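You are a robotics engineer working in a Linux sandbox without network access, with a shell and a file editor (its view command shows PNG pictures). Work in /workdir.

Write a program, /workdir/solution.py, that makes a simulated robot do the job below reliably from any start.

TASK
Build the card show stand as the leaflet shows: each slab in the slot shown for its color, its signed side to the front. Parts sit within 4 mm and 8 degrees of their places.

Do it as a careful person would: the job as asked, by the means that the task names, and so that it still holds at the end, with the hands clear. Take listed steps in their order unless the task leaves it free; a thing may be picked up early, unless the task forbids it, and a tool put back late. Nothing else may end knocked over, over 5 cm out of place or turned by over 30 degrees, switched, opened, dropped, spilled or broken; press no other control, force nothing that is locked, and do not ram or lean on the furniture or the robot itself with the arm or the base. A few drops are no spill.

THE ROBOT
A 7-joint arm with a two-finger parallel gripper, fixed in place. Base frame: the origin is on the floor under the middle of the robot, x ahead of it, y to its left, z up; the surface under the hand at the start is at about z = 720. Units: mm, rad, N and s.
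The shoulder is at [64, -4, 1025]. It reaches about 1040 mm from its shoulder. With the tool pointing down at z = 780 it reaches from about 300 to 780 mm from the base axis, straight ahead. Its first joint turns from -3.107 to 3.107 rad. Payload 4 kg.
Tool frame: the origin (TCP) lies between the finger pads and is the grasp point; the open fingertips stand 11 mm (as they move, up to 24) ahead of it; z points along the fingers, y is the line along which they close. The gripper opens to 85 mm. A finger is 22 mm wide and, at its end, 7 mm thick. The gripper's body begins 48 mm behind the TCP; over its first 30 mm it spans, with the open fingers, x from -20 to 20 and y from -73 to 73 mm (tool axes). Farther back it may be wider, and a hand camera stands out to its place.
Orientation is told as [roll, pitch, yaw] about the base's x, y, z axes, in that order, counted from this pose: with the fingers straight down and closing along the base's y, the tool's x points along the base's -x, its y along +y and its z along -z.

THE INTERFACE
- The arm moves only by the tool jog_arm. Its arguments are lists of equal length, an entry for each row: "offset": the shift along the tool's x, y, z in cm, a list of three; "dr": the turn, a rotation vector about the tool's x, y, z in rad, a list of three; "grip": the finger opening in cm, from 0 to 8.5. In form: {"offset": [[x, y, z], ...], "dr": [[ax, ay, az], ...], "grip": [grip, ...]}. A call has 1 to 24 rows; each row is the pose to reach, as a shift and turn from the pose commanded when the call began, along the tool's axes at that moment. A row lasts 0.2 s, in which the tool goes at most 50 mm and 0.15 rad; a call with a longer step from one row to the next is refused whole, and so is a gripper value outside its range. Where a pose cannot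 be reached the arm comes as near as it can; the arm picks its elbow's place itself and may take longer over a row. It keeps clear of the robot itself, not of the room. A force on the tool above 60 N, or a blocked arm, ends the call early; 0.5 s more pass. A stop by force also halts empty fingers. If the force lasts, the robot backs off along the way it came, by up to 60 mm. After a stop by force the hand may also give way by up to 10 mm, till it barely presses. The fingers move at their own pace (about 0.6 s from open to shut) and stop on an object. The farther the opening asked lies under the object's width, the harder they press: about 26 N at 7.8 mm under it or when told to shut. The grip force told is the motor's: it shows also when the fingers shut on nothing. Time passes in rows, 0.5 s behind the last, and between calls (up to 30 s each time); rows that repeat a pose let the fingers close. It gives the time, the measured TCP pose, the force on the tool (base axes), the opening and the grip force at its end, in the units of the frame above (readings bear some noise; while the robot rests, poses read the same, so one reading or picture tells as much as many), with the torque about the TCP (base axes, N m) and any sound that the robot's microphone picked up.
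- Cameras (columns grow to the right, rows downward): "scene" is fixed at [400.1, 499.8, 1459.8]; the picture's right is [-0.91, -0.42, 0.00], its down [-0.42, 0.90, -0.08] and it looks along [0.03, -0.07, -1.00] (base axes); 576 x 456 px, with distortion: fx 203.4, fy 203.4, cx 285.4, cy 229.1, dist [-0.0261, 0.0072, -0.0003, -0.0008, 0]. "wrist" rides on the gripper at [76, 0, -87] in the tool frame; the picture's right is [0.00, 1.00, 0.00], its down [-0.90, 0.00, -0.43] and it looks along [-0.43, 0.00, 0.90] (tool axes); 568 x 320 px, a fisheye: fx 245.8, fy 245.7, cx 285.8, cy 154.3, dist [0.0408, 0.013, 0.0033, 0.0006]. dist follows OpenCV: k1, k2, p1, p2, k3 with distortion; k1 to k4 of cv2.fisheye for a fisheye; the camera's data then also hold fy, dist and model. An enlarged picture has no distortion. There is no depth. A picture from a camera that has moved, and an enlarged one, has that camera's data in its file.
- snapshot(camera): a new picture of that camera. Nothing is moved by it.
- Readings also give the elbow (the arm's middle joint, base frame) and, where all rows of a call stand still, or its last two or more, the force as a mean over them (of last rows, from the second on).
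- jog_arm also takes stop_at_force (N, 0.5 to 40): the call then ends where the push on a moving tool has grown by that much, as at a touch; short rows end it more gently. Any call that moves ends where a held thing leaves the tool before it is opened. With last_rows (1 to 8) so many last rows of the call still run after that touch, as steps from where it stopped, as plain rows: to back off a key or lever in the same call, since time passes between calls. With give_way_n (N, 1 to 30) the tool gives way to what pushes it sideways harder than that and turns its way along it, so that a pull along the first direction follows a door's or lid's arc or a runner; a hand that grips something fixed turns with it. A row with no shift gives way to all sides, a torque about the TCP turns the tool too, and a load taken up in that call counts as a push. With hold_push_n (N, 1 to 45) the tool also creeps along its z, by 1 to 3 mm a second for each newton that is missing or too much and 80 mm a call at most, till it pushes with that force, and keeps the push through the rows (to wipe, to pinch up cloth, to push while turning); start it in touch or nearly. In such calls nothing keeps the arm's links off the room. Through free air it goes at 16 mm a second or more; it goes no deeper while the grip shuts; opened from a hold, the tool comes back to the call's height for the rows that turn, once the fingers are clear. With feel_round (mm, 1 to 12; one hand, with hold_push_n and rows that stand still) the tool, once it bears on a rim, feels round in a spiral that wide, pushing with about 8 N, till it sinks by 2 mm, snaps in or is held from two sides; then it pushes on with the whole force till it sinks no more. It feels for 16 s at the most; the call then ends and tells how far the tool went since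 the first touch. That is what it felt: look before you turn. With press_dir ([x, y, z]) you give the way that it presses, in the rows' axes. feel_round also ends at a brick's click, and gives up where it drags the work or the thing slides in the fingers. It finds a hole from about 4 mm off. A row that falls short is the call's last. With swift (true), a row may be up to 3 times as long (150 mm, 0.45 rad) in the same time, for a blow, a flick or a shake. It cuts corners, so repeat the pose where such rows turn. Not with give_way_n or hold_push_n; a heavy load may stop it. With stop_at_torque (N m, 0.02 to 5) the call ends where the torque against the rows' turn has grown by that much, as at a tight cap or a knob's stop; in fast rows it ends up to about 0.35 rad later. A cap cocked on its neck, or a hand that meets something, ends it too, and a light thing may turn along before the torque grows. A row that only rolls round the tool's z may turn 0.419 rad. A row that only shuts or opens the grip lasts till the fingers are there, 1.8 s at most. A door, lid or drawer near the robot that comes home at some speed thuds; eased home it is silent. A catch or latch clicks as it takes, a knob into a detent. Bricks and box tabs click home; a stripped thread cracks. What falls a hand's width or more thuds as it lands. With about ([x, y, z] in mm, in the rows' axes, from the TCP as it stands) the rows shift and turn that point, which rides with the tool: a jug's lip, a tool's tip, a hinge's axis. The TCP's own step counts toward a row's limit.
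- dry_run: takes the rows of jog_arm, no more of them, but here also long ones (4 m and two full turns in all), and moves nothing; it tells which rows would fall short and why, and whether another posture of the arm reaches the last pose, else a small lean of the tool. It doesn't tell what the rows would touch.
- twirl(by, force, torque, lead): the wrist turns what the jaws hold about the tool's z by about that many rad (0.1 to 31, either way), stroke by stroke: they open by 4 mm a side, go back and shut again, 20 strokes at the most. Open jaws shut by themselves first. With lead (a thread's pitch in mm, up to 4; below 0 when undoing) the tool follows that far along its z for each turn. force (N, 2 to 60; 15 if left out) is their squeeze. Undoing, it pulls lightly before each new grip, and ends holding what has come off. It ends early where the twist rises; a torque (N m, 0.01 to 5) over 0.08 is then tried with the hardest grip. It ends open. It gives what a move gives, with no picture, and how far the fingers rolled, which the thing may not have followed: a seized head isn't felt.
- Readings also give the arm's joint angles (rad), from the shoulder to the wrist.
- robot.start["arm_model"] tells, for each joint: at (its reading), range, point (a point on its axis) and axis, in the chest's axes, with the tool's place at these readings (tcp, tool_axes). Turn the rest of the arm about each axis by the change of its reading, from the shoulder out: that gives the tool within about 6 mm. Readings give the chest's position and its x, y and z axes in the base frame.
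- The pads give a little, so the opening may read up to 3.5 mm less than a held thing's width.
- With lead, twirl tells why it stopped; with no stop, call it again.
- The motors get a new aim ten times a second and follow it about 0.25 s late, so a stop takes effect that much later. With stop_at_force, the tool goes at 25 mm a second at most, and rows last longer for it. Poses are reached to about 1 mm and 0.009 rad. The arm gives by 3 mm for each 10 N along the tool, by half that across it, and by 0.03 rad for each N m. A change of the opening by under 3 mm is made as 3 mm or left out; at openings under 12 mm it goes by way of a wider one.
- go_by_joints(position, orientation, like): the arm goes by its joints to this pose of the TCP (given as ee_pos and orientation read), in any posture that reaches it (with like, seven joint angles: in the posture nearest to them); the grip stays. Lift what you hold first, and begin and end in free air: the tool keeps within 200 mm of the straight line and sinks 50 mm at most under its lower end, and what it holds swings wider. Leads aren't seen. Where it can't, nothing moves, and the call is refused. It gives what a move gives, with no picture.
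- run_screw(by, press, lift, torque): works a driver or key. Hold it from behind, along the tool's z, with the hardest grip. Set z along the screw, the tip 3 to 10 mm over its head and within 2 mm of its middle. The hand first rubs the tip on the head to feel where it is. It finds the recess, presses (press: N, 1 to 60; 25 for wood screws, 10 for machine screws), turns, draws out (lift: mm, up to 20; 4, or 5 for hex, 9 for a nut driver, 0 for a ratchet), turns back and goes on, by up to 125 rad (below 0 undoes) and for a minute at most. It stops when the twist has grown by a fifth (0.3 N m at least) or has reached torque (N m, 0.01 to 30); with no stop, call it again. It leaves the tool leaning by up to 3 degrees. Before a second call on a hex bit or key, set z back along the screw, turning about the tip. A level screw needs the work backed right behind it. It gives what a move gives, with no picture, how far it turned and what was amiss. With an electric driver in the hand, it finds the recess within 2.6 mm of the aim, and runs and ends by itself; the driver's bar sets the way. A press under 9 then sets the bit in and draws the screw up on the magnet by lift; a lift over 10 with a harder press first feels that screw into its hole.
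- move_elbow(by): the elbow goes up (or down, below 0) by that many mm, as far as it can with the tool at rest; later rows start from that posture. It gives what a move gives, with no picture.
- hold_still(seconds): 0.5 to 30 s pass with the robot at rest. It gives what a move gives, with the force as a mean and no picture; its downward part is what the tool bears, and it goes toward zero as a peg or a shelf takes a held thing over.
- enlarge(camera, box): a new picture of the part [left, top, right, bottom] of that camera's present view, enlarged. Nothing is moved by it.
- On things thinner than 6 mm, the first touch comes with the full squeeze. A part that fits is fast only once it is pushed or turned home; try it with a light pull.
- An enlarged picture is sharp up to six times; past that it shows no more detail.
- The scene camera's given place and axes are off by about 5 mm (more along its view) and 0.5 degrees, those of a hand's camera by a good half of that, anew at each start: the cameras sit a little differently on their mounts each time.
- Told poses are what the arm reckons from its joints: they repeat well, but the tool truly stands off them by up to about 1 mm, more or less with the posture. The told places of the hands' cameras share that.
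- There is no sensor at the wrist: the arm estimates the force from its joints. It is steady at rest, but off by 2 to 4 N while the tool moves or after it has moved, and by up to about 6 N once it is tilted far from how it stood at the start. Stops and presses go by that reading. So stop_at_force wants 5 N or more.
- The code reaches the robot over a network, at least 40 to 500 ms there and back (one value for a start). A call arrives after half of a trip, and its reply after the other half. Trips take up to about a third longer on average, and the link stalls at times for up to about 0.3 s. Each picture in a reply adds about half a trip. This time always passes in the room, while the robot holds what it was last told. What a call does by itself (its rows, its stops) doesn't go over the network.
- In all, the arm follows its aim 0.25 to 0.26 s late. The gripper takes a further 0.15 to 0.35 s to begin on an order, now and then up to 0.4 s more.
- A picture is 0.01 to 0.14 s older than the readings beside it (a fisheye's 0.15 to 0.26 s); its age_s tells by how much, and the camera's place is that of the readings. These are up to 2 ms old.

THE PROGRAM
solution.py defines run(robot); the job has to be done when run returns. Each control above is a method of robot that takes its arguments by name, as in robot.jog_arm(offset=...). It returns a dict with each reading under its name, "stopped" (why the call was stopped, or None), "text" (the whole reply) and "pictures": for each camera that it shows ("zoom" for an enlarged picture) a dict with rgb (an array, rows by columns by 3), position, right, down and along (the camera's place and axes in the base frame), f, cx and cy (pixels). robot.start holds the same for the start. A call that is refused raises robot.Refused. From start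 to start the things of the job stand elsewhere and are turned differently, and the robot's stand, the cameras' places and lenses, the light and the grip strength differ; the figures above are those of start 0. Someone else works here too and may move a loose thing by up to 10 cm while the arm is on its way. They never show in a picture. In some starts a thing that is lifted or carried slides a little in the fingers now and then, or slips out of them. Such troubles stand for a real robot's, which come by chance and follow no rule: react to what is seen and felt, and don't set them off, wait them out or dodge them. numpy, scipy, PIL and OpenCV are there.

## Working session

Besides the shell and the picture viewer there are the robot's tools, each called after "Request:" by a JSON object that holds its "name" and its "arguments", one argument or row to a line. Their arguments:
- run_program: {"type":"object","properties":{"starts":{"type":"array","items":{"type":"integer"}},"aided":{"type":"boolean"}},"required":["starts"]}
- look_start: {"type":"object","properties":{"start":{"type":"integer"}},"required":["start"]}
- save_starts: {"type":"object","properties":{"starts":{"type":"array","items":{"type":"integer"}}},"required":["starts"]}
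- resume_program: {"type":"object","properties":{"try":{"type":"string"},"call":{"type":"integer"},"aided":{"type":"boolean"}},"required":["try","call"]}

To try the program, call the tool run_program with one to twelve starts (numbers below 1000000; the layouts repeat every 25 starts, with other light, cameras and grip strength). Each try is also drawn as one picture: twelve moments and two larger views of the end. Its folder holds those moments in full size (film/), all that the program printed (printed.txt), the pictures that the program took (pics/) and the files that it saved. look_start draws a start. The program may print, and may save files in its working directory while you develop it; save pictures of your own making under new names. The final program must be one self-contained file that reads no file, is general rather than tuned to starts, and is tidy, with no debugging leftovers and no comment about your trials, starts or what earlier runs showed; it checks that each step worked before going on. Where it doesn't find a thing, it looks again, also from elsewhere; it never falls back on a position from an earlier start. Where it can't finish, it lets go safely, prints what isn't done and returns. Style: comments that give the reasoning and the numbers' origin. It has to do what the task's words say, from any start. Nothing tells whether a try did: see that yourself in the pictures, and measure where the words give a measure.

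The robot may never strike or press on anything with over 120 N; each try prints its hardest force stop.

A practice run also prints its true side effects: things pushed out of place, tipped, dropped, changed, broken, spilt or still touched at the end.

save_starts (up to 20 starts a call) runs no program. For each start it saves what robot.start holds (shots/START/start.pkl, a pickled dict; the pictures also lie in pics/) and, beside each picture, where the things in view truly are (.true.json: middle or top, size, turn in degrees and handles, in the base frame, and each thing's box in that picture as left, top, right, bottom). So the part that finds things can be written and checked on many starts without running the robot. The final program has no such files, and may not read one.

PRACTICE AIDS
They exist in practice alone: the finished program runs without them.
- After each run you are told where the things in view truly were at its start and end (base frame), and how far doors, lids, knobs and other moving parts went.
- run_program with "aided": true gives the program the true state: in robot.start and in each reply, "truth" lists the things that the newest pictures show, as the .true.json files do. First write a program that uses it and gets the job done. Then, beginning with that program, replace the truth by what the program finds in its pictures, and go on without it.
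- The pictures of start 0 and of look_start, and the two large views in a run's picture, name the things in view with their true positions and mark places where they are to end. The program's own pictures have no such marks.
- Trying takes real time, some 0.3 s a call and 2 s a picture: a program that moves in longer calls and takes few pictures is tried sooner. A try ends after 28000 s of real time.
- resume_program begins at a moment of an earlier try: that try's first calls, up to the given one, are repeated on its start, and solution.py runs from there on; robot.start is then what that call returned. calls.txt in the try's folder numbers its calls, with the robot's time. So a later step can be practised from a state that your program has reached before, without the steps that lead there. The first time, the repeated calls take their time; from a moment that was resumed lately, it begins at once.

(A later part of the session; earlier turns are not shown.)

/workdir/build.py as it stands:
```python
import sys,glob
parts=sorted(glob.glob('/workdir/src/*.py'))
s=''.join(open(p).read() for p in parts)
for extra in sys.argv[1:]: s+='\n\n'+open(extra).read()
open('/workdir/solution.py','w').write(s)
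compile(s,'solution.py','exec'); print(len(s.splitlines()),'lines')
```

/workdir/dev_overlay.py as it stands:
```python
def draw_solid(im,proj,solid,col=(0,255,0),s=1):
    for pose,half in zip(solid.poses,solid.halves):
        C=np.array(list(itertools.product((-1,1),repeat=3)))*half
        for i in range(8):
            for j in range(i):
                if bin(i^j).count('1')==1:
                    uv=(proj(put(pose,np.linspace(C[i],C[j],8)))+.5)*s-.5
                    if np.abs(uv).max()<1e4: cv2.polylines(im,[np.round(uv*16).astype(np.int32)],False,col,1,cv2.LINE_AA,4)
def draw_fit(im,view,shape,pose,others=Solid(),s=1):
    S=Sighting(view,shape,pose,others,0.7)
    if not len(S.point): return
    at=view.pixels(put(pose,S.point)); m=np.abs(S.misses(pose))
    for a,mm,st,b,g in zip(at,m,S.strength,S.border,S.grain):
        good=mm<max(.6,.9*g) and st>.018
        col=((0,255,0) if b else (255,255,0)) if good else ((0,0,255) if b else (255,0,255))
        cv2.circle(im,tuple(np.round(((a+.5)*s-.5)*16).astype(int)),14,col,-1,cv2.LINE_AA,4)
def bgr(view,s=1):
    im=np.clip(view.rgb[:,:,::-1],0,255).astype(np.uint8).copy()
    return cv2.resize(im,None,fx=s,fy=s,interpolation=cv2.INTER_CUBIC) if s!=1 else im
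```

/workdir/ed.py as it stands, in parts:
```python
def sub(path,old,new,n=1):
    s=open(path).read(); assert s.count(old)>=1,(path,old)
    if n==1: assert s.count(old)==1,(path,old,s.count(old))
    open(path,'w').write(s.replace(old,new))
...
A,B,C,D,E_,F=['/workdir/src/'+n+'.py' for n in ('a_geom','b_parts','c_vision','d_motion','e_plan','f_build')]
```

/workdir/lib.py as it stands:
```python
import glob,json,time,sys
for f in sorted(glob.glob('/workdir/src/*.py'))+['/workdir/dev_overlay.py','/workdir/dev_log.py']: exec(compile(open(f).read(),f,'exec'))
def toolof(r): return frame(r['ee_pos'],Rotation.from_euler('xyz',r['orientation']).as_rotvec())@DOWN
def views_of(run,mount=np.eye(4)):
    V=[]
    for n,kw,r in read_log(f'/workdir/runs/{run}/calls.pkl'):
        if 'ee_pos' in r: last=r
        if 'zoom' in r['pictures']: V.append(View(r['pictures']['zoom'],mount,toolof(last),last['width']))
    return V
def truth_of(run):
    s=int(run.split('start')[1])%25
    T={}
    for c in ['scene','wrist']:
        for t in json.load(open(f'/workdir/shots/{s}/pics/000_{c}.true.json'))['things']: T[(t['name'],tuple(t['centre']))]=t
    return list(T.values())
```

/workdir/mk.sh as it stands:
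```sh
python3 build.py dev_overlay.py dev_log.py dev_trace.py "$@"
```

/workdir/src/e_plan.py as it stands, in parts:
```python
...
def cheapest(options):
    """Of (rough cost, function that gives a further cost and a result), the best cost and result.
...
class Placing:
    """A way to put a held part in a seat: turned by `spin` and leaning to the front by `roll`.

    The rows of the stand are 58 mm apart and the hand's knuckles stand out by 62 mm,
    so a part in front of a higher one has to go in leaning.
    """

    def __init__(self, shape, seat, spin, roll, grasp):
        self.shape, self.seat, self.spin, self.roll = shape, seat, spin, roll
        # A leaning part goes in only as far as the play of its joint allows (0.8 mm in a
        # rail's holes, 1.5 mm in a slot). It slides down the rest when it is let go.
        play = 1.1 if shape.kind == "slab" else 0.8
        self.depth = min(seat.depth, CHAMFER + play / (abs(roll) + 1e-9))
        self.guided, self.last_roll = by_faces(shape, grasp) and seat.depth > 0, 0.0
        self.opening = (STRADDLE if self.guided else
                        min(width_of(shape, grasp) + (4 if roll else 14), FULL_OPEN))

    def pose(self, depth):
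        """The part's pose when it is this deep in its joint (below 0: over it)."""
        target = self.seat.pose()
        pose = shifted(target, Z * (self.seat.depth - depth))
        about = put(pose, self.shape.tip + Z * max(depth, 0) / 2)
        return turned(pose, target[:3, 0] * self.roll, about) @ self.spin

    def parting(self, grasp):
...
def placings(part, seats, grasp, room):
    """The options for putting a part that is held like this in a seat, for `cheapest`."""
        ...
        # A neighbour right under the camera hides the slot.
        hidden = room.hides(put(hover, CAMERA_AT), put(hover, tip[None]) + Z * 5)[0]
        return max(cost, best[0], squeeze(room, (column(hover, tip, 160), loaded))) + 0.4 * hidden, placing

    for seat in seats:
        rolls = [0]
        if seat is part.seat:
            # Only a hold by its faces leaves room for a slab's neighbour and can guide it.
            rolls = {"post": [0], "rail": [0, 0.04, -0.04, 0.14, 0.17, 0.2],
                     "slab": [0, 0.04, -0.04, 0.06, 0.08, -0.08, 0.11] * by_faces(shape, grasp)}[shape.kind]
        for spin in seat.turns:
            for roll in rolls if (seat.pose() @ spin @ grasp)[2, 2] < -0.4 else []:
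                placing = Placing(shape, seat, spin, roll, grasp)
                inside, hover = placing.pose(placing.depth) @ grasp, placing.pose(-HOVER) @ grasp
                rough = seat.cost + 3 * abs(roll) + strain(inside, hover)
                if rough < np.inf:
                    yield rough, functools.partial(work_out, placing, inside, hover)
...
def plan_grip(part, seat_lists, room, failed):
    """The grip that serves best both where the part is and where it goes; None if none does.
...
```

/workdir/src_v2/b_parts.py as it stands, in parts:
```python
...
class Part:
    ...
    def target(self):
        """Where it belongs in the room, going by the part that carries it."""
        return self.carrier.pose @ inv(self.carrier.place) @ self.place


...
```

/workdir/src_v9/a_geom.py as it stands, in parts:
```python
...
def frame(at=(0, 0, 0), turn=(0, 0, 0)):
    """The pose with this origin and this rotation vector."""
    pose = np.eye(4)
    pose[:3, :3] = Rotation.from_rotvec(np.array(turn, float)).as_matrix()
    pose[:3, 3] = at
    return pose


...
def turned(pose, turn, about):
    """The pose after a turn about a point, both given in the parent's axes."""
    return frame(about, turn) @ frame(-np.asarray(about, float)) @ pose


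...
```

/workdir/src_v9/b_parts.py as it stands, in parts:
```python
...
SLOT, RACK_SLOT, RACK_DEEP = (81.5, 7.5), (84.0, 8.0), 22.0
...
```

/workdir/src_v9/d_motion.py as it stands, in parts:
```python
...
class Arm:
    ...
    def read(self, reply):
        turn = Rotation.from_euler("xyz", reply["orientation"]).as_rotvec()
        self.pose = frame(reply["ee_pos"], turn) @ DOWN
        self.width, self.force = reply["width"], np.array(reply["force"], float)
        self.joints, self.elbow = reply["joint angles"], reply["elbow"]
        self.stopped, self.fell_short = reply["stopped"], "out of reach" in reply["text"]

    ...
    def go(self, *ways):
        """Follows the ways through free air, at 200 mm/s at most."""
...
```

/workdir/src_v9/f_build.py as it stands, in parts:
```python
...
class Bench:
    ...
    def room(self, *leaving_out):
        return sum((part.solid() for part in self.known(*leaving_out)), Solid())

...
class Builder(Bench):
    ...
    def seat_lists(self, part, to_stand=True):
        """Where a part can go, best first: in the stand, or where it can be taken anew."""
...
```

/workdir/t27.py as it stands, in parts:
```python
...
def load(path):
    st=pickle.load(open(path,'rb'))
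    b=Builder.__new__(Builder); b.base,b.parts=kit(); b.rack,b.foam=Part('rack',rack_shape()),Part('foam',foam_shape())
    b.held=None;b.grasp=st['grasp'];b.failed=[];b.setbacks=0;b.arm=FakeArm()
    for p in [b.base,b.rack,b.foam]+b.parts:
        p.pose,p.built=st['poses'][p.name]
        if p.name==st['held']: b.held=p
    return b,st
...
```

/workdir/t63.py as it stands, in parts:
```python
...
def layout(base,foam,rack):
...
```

View /workdir/m.png

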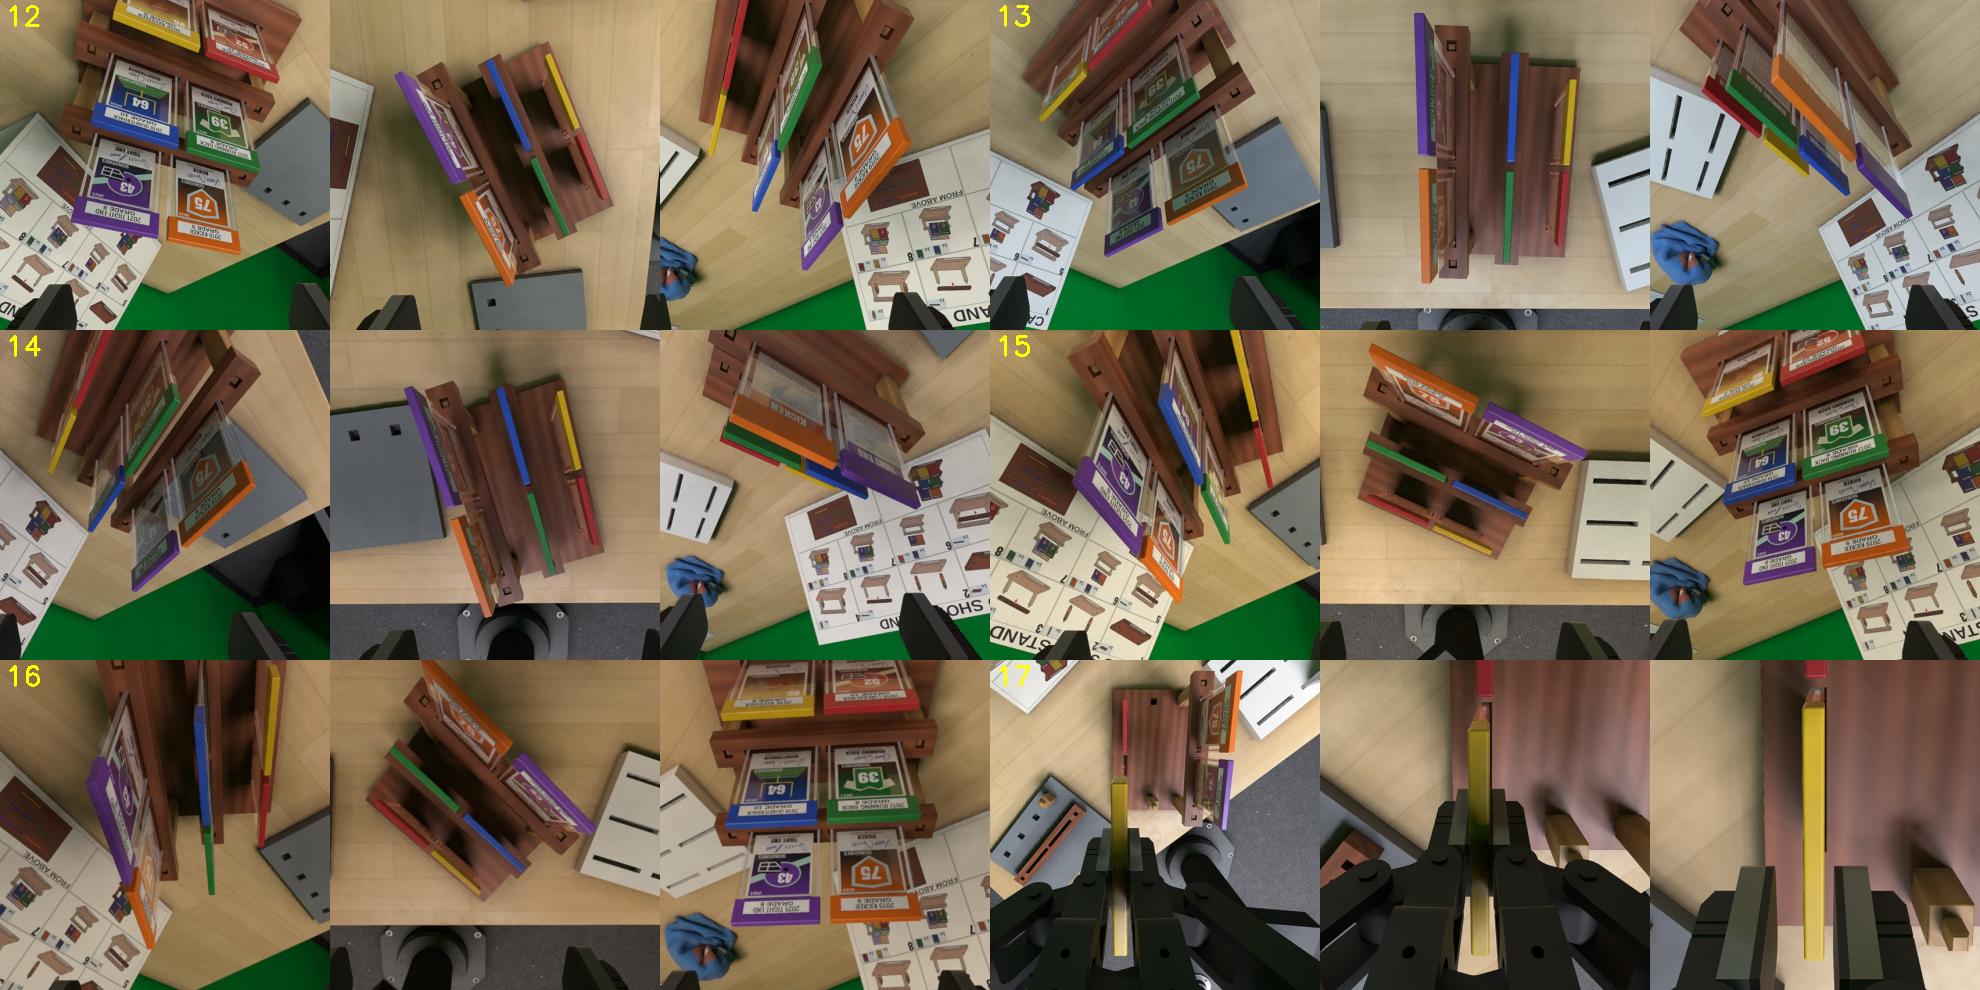

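View /workdir/m2.png

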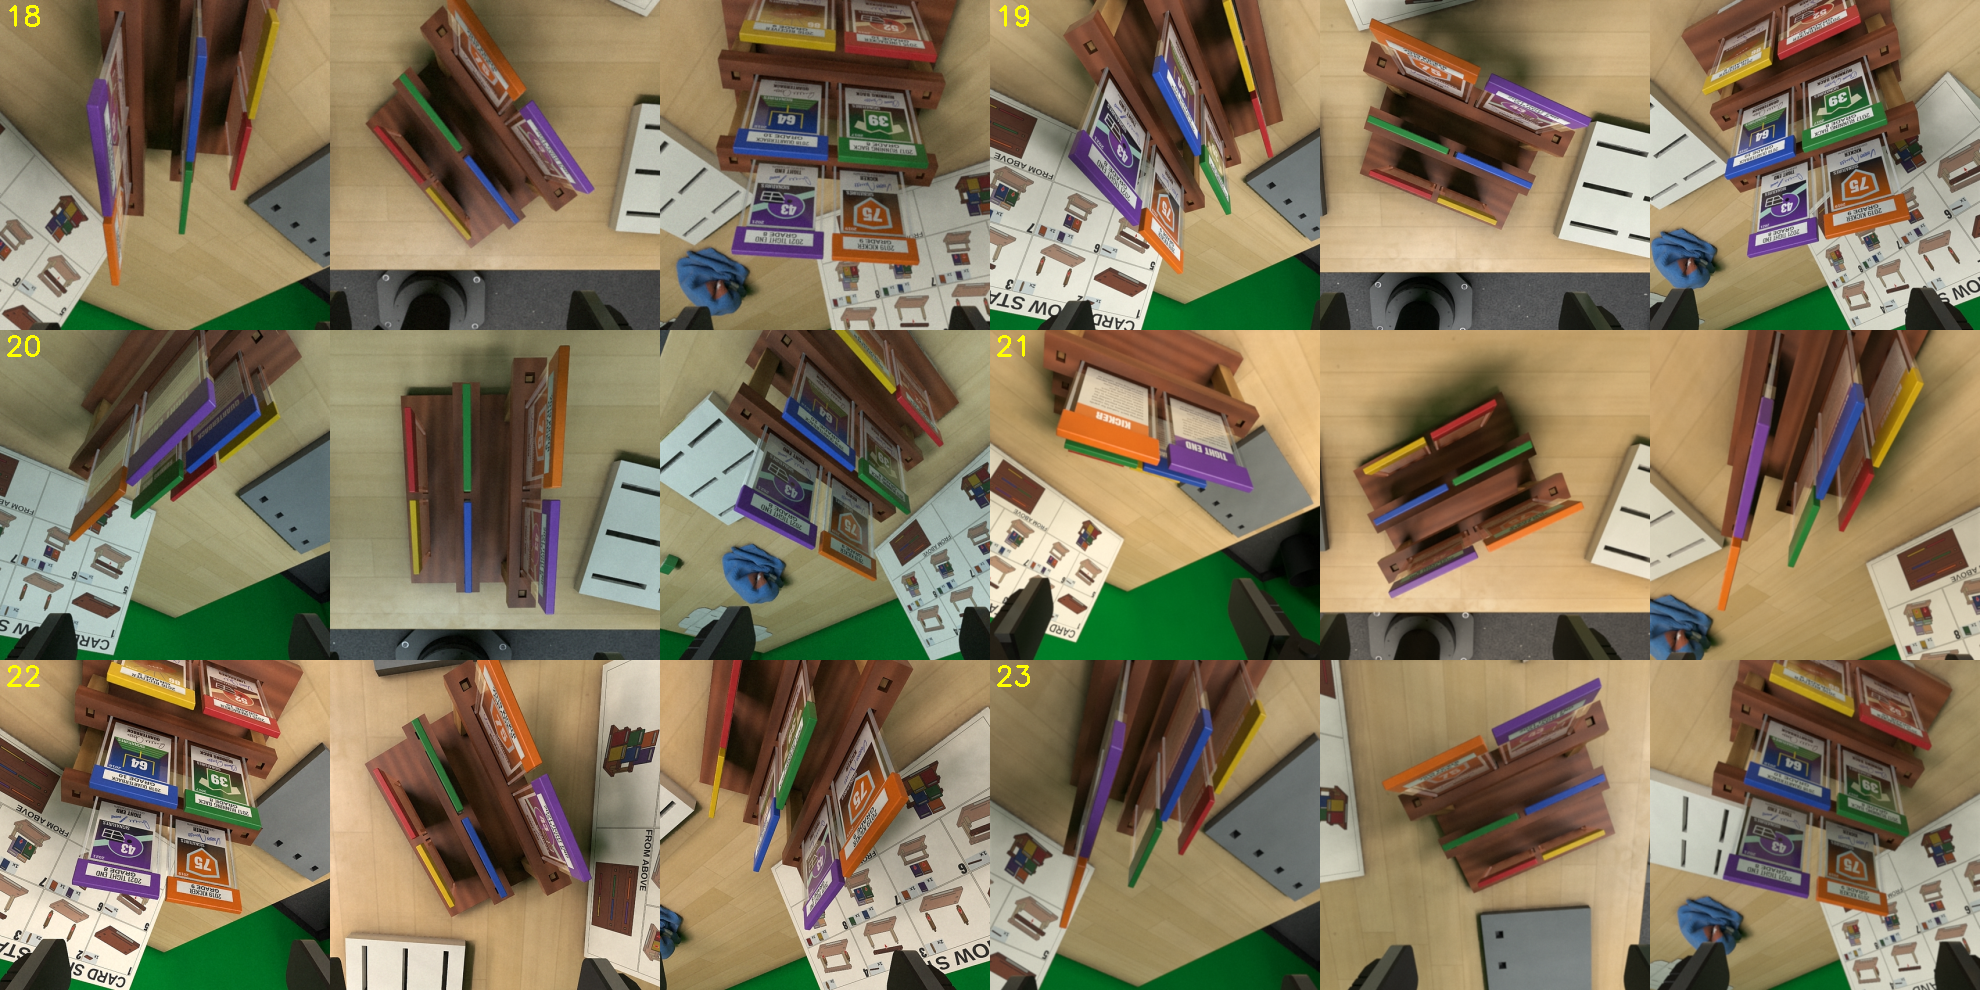

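```bash
cd /workdir && python3 - <<'E'
import cv2,glob,numpy as np,json
ims=[]
for s in range(12,24):
    fs=sorted(glob.glob(f'runs/040_start{s}/pics/*_zoom.png'))[:14]
    best=None
    for f in fs:
        im=cv2.imread(f); 
        sm=cv2.resize(im,(200,200),interpolation=cv2.INTER_AREA)
        hsv=cv2.cvtColor(sm,cv2.COLOR_BGR2HSV)
        g=cv2.cvtColor(sm,cv2.COLOR_BGR2GRAY)
        e=cv2.Canny(g,60,160)>0
        pale=cv2.dilate(((hsv[...,1]<60)&(hsv[...,2]>130)).astype(np.uint8),np.ones((3,3)))>0
        sc=(e&pale).sum()
        if best is None or sc>best[0]: best=(sc,f,im)
    im=cv2.resize(best[2],(490,490),interpolation=cv2.INTER_AREA)
    cv2.putText(im,str(s)+' '+best[1][-12:-9],(5,25),0,0.9,(0,255,255),2); ims.append(im)
cv2.imwrite('m.png',np.vstack([np.hstack(ims[i:i+4]) for i in range(0,12,4)]))
E
```

```text
(no output)
```

View /workdir/m.png

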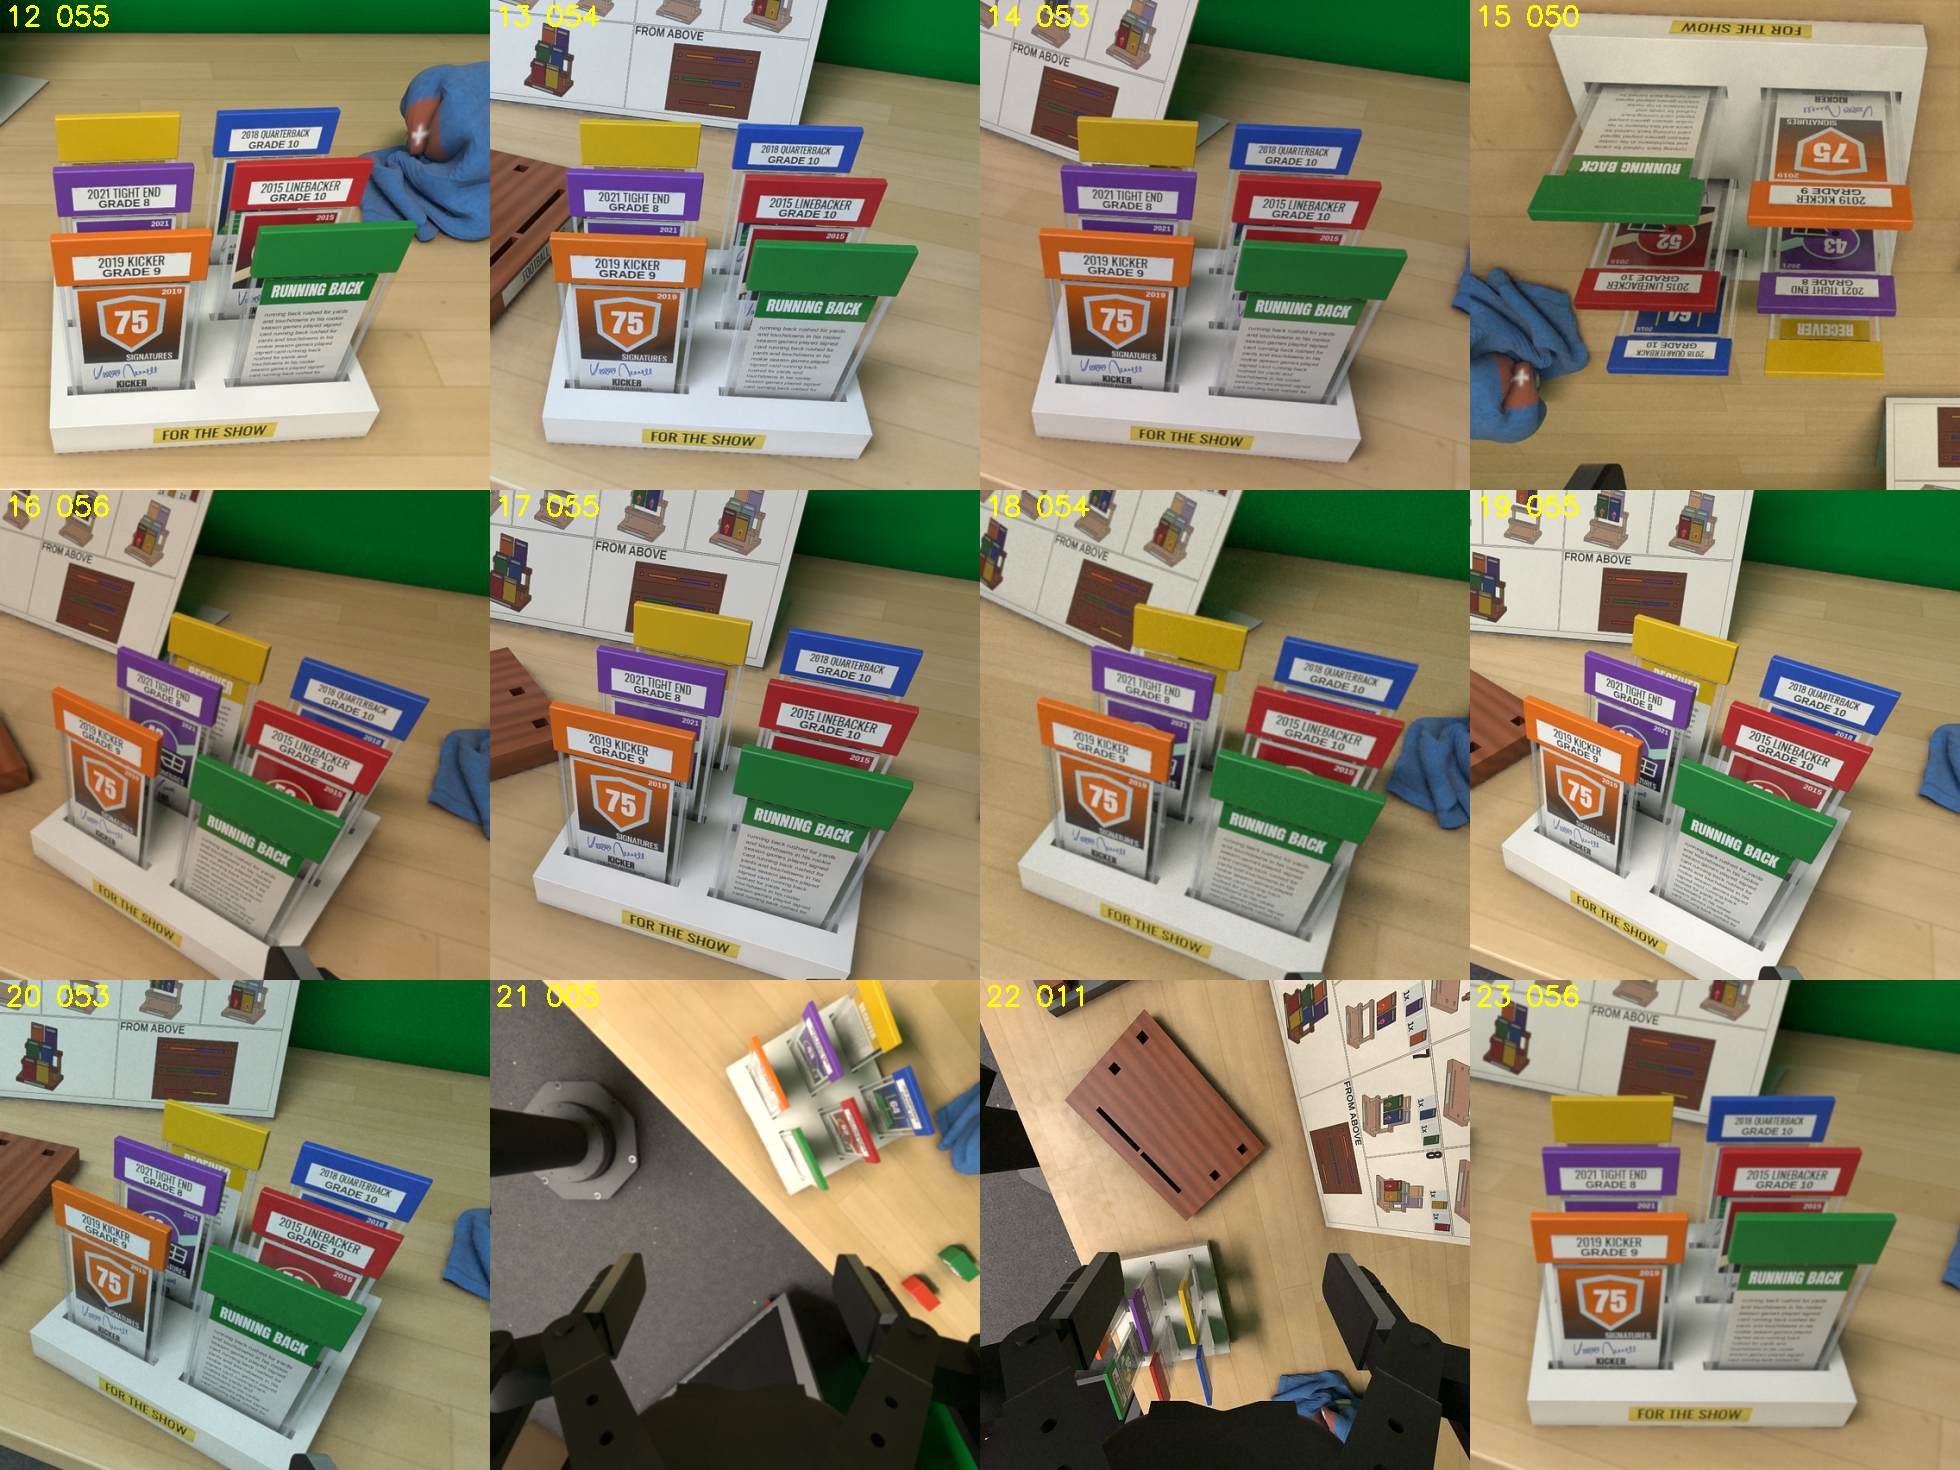

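```bash
cd /workdir && ls shots | tr '\n' ' '; echo; python3 - <<'E'
import glob,json,numpy as np
seen={}
for f in sorted(glob.glob('shots/*/pics/*scene*.true.json')):
    s=int(f.split('/')[1]); t=json.load(open(f))
    if s%25 in seen: continue
    t=t if isinstance(t,list) else t.get('things',t)
    seen[s%25]=t
print(list(seen)); print(json.dumps(seen[0])[:600])
E
cat runs/040_start17/printed.txt; sed -n 1,30p t27.py
```

```text
0 1 10 11 2 3 4 5 6 7 8 9 
[0, 1, 10, 11, 2, 3, 4, 5, 6, 7, 8, 9]
[{"name": "display base", "centre": [441.0, 252.0, 732.0], "size": [250.0, 170.0, 24.0], "yaw": -41.0, "tilt": 0, "foot_top_z": [720.0, 744.0], "box": [270, 141, 340, 222]}, {"name": "short post", "centre": [263.0, 536.0, 766.0], "size": [20.0, 20.0, 83.0], "yaw": -52.0, "tilt": 0, "foot_top_z": [725.0, 808.0], "box": [315, 270, 324, 278]}, {"name": "short post", "centre": [226.0, 583.0, 766.0], "size": [20.0, 20.0, 83.0], "yaw": -52.0, "tilt": 0, "foot_top_z": [725.0, 808.0], "box": [319, 286, 329, 296]}, {"name": "slotted rail", "centre": [139.0, 478.0, 751.0], "size": [238.0, 30.0, 22.0], "
Not done: left short post, middle rail, green slab, blue slab
exec(open('/workdir/lib.py').read())
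class FakeArm: pass
def load(path):
    st=pickle.load(open(path,'rb'))
    b=Builder.__new__(Builder); b.base,b.parts=kit(); b.rack,b.foam=Part('rack',rack_shape()),Part('foam',foam_shape())
    b.held=None;b.grasp=st['grasp'];b.failed=[];b.setbacks=0;b.arm=FakeArm()
    for p in [b.base,b.rack,b.foam]+b.parts:
        p.pose,p.built=st['poses'][p.name]
        if p.name==st['held']: b.held=p
    return b,st
if __name__=='__main__':
  for path in sys.argv[1:]:
    b,st=load(path); print(path)
    for part in b.parts:
        if part.built: continue
        t=time.process_time()
        try: g=plan_grip(part,b.seat_lists(part),b.room(part),[])
        except Trouble as e: print(part.name,e); part.pose=part.seat.pose(); part.built=True; continue
        t1=time.process_time(); b.held,b.grasp=part,g.grasp
        pl=b.best_placing(); t2=time.process_time()
        print('%-18s open %.0f tip %s z %s | %s roll %.2f/%.2f q %s cpu %.1f %.1f'%(part.name,g.opening,np.round(put(g.grasp,fingertip(width_of(part.shape,g.grasp)))),g.grasp[:3,2],pl.seat is part.seat,pl.roll,pl.last_roll,np.array(posture(pl.pose(0)@g.grasp)),t1-t,t2-t1))
        b.held=None; part.pose=part.seat.pose(); part.built=True
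```

Request:
{"name": "save_starts", "arguments": {
  "starts": [12,13,14,15,16,17,18,19,20,21,22,23]
}}

```text
shots/12: start.pkl, pics/000_scene.true.json, pics/000_wrist.true.json
shots/13: start.pkl, pics/000_scene.true.json, pics/000_wrist.true.json
shots/14: start.pkl, pics/000_scene.true.json, pics/000_wrist.true.json
shots/15: start.pkl, pics/000_scene.true.json, pics/000_wrist.true.json
shots/16: start.pkl, pics/000_scene.true.json, pics/000_wrist.true.json
shots/17: start.pkl, pics/000_scene.true.json, pics/000_wrist.true.json
shots/18: start.pkl, pics/000_scene.true.json, pics/000_wrist.true.json
shots/19: start.pkl, pics/000_scene.true.json, pics/000_wrist.true.json
shots/20: start.pkl, pics/000_scene.true.json, pics/000_wrist.true.json
shots/21: start.pkl, pics/000_scene.true.json, pics/000_wrist.true.json
shots/22: start.pkl, pics/000_scene.true.json, pics/000_wrist.true.json
shots/23: start.pkl, pics/000_scene.true.json, pics/000_wrist.true.json
```

```bash
cd /workdir && python3 - <<'E'
exec(open('ed.py').read())
sub(E_,'''    """A way to put a held part in a seat: turned by `spin` and leaning to the front by `roll`.

    The rows of the stand are 58 mm apart and the hand's knuckles stand out by 62 mm,
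    so a part in front of a higher one has to go in leaning.
    """
''','''    """A way to put a held part in a seat: turned by `spin` and leaning by `roll`.

    The rows of the stand are 58 mm apart and the hand's knuckles stand out by 62 mm,
    so a part in front of a higher one has to go in leaning to the front. A post that
    is held by its left and right faces leans that way instead, which adds to the reach.
    """
''')
sub(E_,'''        # A leaning part goes in only as far as the play of its joint allows (0.8 mm in a
        # rail's holes, 1.5 mm in a slot). It slides down the rest when it is let go.
        play = 1.1 if shape.kind == "slab" else 0.8
''','''        self.axis = X if abs((spin @ grasp)[1, 1]) > 0.7 else Y
        # A leaning part goes in only as far as the play of its joint allows (0.7 mm in the base's
        # holes, 0.8 mm in a rail's, 1.5 mm in a slot). It slides down the rest when it is let go.
        play = {"post": 0.7, "rail": 0.8, "slab": 1.1}[shape.kind]
''')
sub(E_,'''        return turned(pose, target[:3, 0] * self.roll, about) @ self.spin
''','''        return turned(pose, target[:3, :3] @ self.axis * self.roll, about) @ self.spin
''')
sub(E_,'''{"post": [0], "rail"''','''{"post": [0, 0.04, -0.04, 0.08, -0.08], "rail"''')
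E
grep -n "rolls = " -A2 src/e_plan.py | head; cat lib.py | head -20; python3 build.py && time python3 t63.py
```

```text
190:        rolls = [0]
191-        if seat is part.seat:
192-            # Only a hold by its faces leaves room for a slab's neighbour and can guide it.
193:            rolls = {"post": [0, 0.04, -0.04, 0.08, -0.08], "rail": [0, 0.04, -0.04, 0.14, 0.17, 0.2],
194-                     "slab": [0, 0.04, -0.04, 0.06, 0.08, -0.08, 0.11] * by_faces(shape, grasp)}[shape.kind]
195-        for spin in seat.turns:
import glob,json,time,sys
for f in sorted(glob.glob('/workdir/src/*.py'))+['/workdir/dev_overlay.py','/workdir/dev_log.py']: exec(compile(open(f).read(),f,'exec'))
def toolof(r): return frame(r['ee_pos'],Rotation.from_euler('xyz',r['orientation']).as_rotvec())@DOWN
def views_of(run,mount=np.eye(4)):
    V=[]
    for n,kw,r in read_log(f'/workdir/runs/{run}/calls.pkl'):
        if 'ee_pos' in r: last=r
        if 'zoom' in r['pictures']: V.append(View(r['pictures']['zoom'],mount,toolof(last),last['width']))
    return V
def truth_of(run):
    s=int(run.split('start')[1])%25
    T={}
    for c in ['scene','wrist']:
        for t in json.load(open(f'/workdir/shots/{s}/pics/000_{c}.true.json'))['things']: T[(t['name'],tuple(t['centre']))]=t
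    return list(T.values())
2515 lines
[array([440., 577.]), array([292., 681.]), array([289., 519.]), array([390., 612.]), array([341., 646.]), array([328., 575.]), array([787., 103.]), array([755., 221.]), array([743.,  55.]), array([831., 150.]), array([667., 126.]), array([711., 173.])]
left tall post     open 40 tip [-0. -1. 79.] z [-0.  -0.1 -1. ] | cost 0.00 roll 0.00/0.00 q [686.71   1.33   1.26  -0.1 ] cpu 2.6
right tall post    open 40 tip [-0. -1. 79.] z [-0.  -0.1 -1. ] | cost 0.00 roll 0.00/0.00 q [502.95   0.83   1.17  -0.12] cpu 2.4
top rail           open 50 tip [0. 0. 4.] z [ 0.  0. -1.] | cost 0.00 roll 0.00/0.00 q [617.72   1.21  -0.45  -0.  ] cpu 1.3
left short post    open 40 tip [ 1.  0. 36.] z [ 0.1  0.  -1. ] | cost 0.28 roll 0.08/0.00 q [701.43   1.34   1.02   0.13] cpu 16.4
right short post   open 40 tip [ 2.  0. 14.] z [ 0.2   0.   -0.98] | cost 0.04 roll 0.00/0.00 q [574.1    1.04   0.75   0.17] cpu 7.1
middle rail        open 50 tip [0. 0. 7.] z [ 0.  0. -1.] | cost 0.87 roll 0.20/0.00 q [663.18   1.35   2.47   0.17] cpu 10.8
orange slab        open 26 tip [28.  0. 68.] z [ 0.2   0.   -0.98] | cost 0.70 roll -0.04/-0.09 q [703.62   1.77  -0.38  -0.11] cpu 9.8
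purple slab        open 26 tip [ -2.   0. 100.] z [-0.2   0.   -0.98] | cost 0.00 roll 0.00/0.00 q [568.55   1.11  -0.58   0.11] cpu 0.9
green slab         open 26 tip [ -1.   0. 100.] z [-0.1  0.  -1. ] | cost 0.44 roll 0.11/0.09 q [686.93   1.45   2.55   0.15] cpu 8.2
blue slab          NO GRIP 4.6
red slab           open 26 tip [ -2.   0. 100.] z [-0.2   0.   -0.98] | cost 0.50 roll 0.11/0.17 q [674.6    1.23  -0.74   0.22] cpu 8.8
yellow slab        open 26 tip [  0.   0. 100.] z [ 0.  0. -1.] | cost 0.50 roll 0.11/0.17 q [658.39   1.33  -0.73   0.09] cpu 8.7
real	1m22.196s
user	1m22.198s
sys	0m0.076s
```

```bash
cd /workdir && cat > t65.py <<'E'
exec(open('/workdir/t63.py').read().split("if __name__=='__main__':\n    b=layout")[0])
import multiprocessing as mp
def real(s):
    T=truth_of('x_start%d'%s)
    def one(n):
        t=[t for t in T if n in t['name']][0]; return (*t['centre'][:2],t['yaw'])
    return T
def fill(b):
    for p,(x,y,s) in zip(b.parts[6:],((-52,-65,0),(-52,0,0),(52,-65,1),(52,65,0),(52,0,0),(-52,65,1))): p.pose=b.rack.pose@frame((x,y,-RACK_DEEP),Z*np.pi*s)
    return b
def simulate(b,only=None):
    out=[]
    for k,part in enumerate(b.parts):
        if only is None or k in only:
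            t=time.process_time(); s=''
            for n in range(4):
                g=plan_grip(part,b.seat_lists(part),b.room(part),[])
                if not g: s+='X'; break
                b.held,b.grasp=part,g.grasp
                for seats in b.seat_lists(part):
                    cost,pl=cheapest(placings(part,seats,g.grasp,b.room()))
                    if pl: break
                b.held=None
                if pl.seat is part.seat: s+='%.2f'%cost; break
                part.pose=pl.seat.pose()@pl.spin; s+='r'
            else: s+='LOOP'
            out.append('%s(%.0f)'%(s,time.process_time()-t))
        b.held=None; part.pose=part.seat.pose(); part.built=True
    return out
if __name__=='__main__':
    for s in range(24):
        T=real(s); print(s,sorted({(t['name'],*t['centre'][:2],t['yaw'],round(np.hypot(*t['centre'][:2]))) for t in T if 'base' in t['name'] or t['size'][0] in (256,210)}))
E
python3 t65.py
```

```text
0 [('display base', 441.0, 252.0, -41.0, 508), ('foam block', 192.0, 519.0, -52.0, 553)]Traceback (most recent call last):
  File "/workdir/t65.py", line 32, in <module>
    T=real(s); print(s,sorted({(t['name'],*t['centre'][:2],t['yaw'],round(np.hypot(*t['centre'][:2]))) for t in T if 'base' in t['name'] or t['size'][0] in (256,210)}))
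                                                                                                                                            ~^^^^^^^^
KeyError: 'size'
```

```bash
cd /workdir && python3 - <<'E'
exec(open('t65.py').read().split("if __name__=='__main__':\n    for s")[0])
print({t['name'] for t in real(0)})
for s in range(24):
    T=real(s); print(s,sorted({(t['name'][:5],*t['centre'][:2],t.get('yaw'),round(np.hypot(*t['centre'][:2]))) for t in T if any(w in t['name'] for w in ('base','block','rack','tray'))}), sorted({(t.get('yaw')) for t in T if 'slab' in t['name']}))
E
```

```text
{'tall post', 'foam block', 'short post', 'slotted rail', 'display base', 'autograph slab'}
0 [('displ', 441.0, 252.0, -41.0, 508), ('foam ', 192.0, 519.0, -52.0, 553)] [-56.0, 124.0]
1 [('displ', 390.0, 351.0, 118.0, 525), ('sorti', 553.0, 90.0, -43.0, 560)] [-43.0, 137.0]
2 [('displ', 431.0, 270.0, 141.0, 509), ('foam ', 252.0, 502.0, -41.0, 562)] [-41.0, 139.0]
3 [('displ', 411.0, 347.0, -159.0, 538), ('sorti', 652.0, 41.0, -53.0, 653)] [-53.0, 127.0]
4 [('displ', 515.0, 371.0, 78.0, 635), ('foam ', 282.0, 623.0, -40.0, 684)] [-41.0, 139.0]
5 [('displ', 455.0, 338.0, 163.0, 567), ('sorti', 648.0, 80.0, -42.0, 653)] [-42.0, 138.0]
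6 [('displ', 442.0, 325.0, 138.0, 549), ('sorti', 668.0, 124.0, -68.0, 679)] [-68.0, 112.0]
7 [('displ', 556.0, 391.0, -34.0, 680), ('sorti', 704.0, 152.0, -39.0, 720)] [-39.0, 141.0]
8 [('displ', 445.0, 320.0, -147.0, 548), ('foam ', 204.0, 580.0, -49.0, 615)] [-42.0, 138.0]
9 [('displ', 439.0, 334.0, -61.0, 552), ('foam ', 209.0, 580.0, -49.0, 617)] [-65.0, 115.0]
10 [('displ', 437.0, 305.0, -42.0, 533), ('foam ', 204.0, 569.0, -48.0, 604)] [-39.0, 141.0]
11 [('displ', 424.0, 350.0, -99.0, 550), ('foam ', 211.0, 567.0, -48.0, 605)] [-46.0, 134.0]
12 [('displ', 522.0, 264.0, -20.0, 585)] [-41.0, 139.0]
13 [('displ', 521.0, 355.0, 43.0, 630), ('sorti', 655.0, 142.0, -26.0, 670)] [-26.0, 154.0]
14 [('displ', 468.0, 366.0, 61.0, 594), ('foam ', 279.0, 562.0, -38.0, 627)] [-29.0, 151.0]
15 [('displ', 381.0, 425.0, -69.0, 571), ('foam ', 133.0, 660.0, -45.0, 673)] [-47.0, 133.0]
16 [('displ', 510.0, 333.0, -87.0, 609)] [-62.0, 118.0]
17 [('displ', 557.0, 363.0, -174.0, 665), ('foam ', 328.0, 575.0, -35.0, 662)] [-43.0, 137.0]
18 [('displ', 517.0, 328.0, -96.0, 612)] [-49.0, 131.0]
19 [('displ', 562.0, 376.0, -67.0, 676), ('sorti', 728.0, 114.0, -57.0, 737)] [-57.0, 123.0]
20 [('displ', 504.0, 430.0, -134.0, 663), ('foam ', 240.0, 661.0, -46.0, 703)] [-57.0, 123.0]
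21 [('displ', 525.0, 357.0, 161.0, 635), ('sorti', 738.0, 60.0, -61.0, 740)] [-61.0, 119.0]
22 [('displ', 452.0, 288.0, -17.0, 536), ('sorti', 594.0, 12.0, -49.0, 594)] [-49.0, 131.0]
23 [('displ', 393.0, 334.0, -112.0, 516), ('foam ', 168.0, 517.0, -41.0, 544)] [-23.0, 157.0]
```

```bash
cd /workdir && cat > t66.py <<'E'
exec(open('t65.py').read().split("if __name__=='__main__':\n    for s")[0])
def one(a):
    b=fill(layout(*a)); print(a,' '.join(simulate(b)),flush=True)
if __name__=='__main__':
    with mp.Pool(2) as p: p.map(one,[((557,363,-174.3),(328,575,-35),(749,138,-43)),((504,430,-134),(240,661,-46),(690,150,-57))],chunksize=1)
E
time python3 t66.py; (time python3 t64.py 680 15) 2>&1 | sort -k2 -n
```

```text
((504, 430, -134), (240, 661, -46), (690, 150, -57)) 0.00(2) 0.00(2) 0.00(1) 0.25(5) 0.00(3) 0.87(8) 0.05(1) 0.00(1) 0.48(6) 0.50(5) 0.50(6) 0.50(8)
((557, 363, -174.3), (328, 575, -35), (749, 138, -43)) 0.00(3) 0.00(3) 0.00(1) 0.28(18) 0.04(8) 0.87(16) 0.00(1) 0.00(1) 0.44(11) r0.42(14) r0.50(20) 0.50(6)
680 -180  0.67  0.24  0.96  0.08  0.00  0.65  0.42  0.84  0.50 cpu 34
680 -165  0.83  0.24  0.96  0.10  0.00  0.55  0.42  0.70  0.50 cpu 33
680 -150  0.94  0.24  0.96  0.20  0.00  0.54  0.42  0.60  0.50 cpu 26
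680 -135  0.61  0.24  0.96  0.20  0.00  0.54  0.42  0.50  0.50 cpu 21
680 -120  0.37  0.24  0.96  0.28  0.00  0.47  0.42  0.50  0.50 cpu 28
680 -105  0.24  0.24  0.96  0.30  0.10  0.42  0.42  0.50  0.50 cpu 29
680  -90  0.24  0.24  0.96  0.40  0.20  0.42  0.42  0.50  0.50 cpu 33
680  -75  0.24  0.41  0.96  0.60  0.44  0.42  0.42  0.50  0.50 cpu 35
680  -60  0.30  0.41  0.96  0.73  0.54  0.42  0.42  0.50  0.50 cpu 36
680  -45  0.41  0.30  0.96  0.54  0.73  0.42  0.42  0.50  0.50 cpu 39
680  -30  0.41  0.24  0.96  0.44  0.62  0.42  0.42  0.50  0.50 cpu 35
680  -15  0.24  0.24  0.96  0.20  0.51  0.42  0.42  0.50  0.50 cpu 32

680    0  0.24  0.24  0.96  0.09  0.43  0.42  0.42  0.50  0.50 cpu 26
r   yaw  lpost rpost mrail orang purpl green blue  red   yellow
sys	0m0.160s
real	6m31.427s
user	12m44.745s
680   15  0.24  0.37  0.96  0.00  0.35  0.42  0.47  0.50  0.50 cpu 22
680   30  0.24  0.61  0.96  0.00  0.25  0.42  0.54  0.50  0.50 cpu 20
680   45  0.24  0.94  0.96  0.00  0.21  0.42  0.54  0.50  0.60 cpu 27
680   60  0.24  0.83  0.96  0.00  0.17  0.42  0.55  0.50  0.70 cpu 32
680   75  0.24  0.67  0.96  0.00  0.12  0.42  0.65  0.50  0.84 cpu 34
680   90  0.24  0.67  0.96  0.00  0.04  0.42  0.72  0.66  1.05 cpu 38
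680  105  0.24  0.50  1.05  0.00  0.00  0.43  0.77  1.15  1.45 cpu 40
680  120  0.24  0.40  1.15  0.00  0.00  0.49  0.71   inf   inf cpu 29
680  135  0.40  0.24  1.15  0.00  0.00  0.71  0.49   inf   inf cpu 29
680  150  0.50  0.24  1.05  0.00  0.00  0.77  0.43  1.45  1.15 cpu 43
680  165  0.67  0.24  0.96  0.00  0.00  0.72  0.42  1.05  0.66 cpu 40
real	1m43.942s
user	2m32.268s
sys	0m0.084s
```

```bash
cd /workdir && sh mk.sh
```

```text
2678 lines
```

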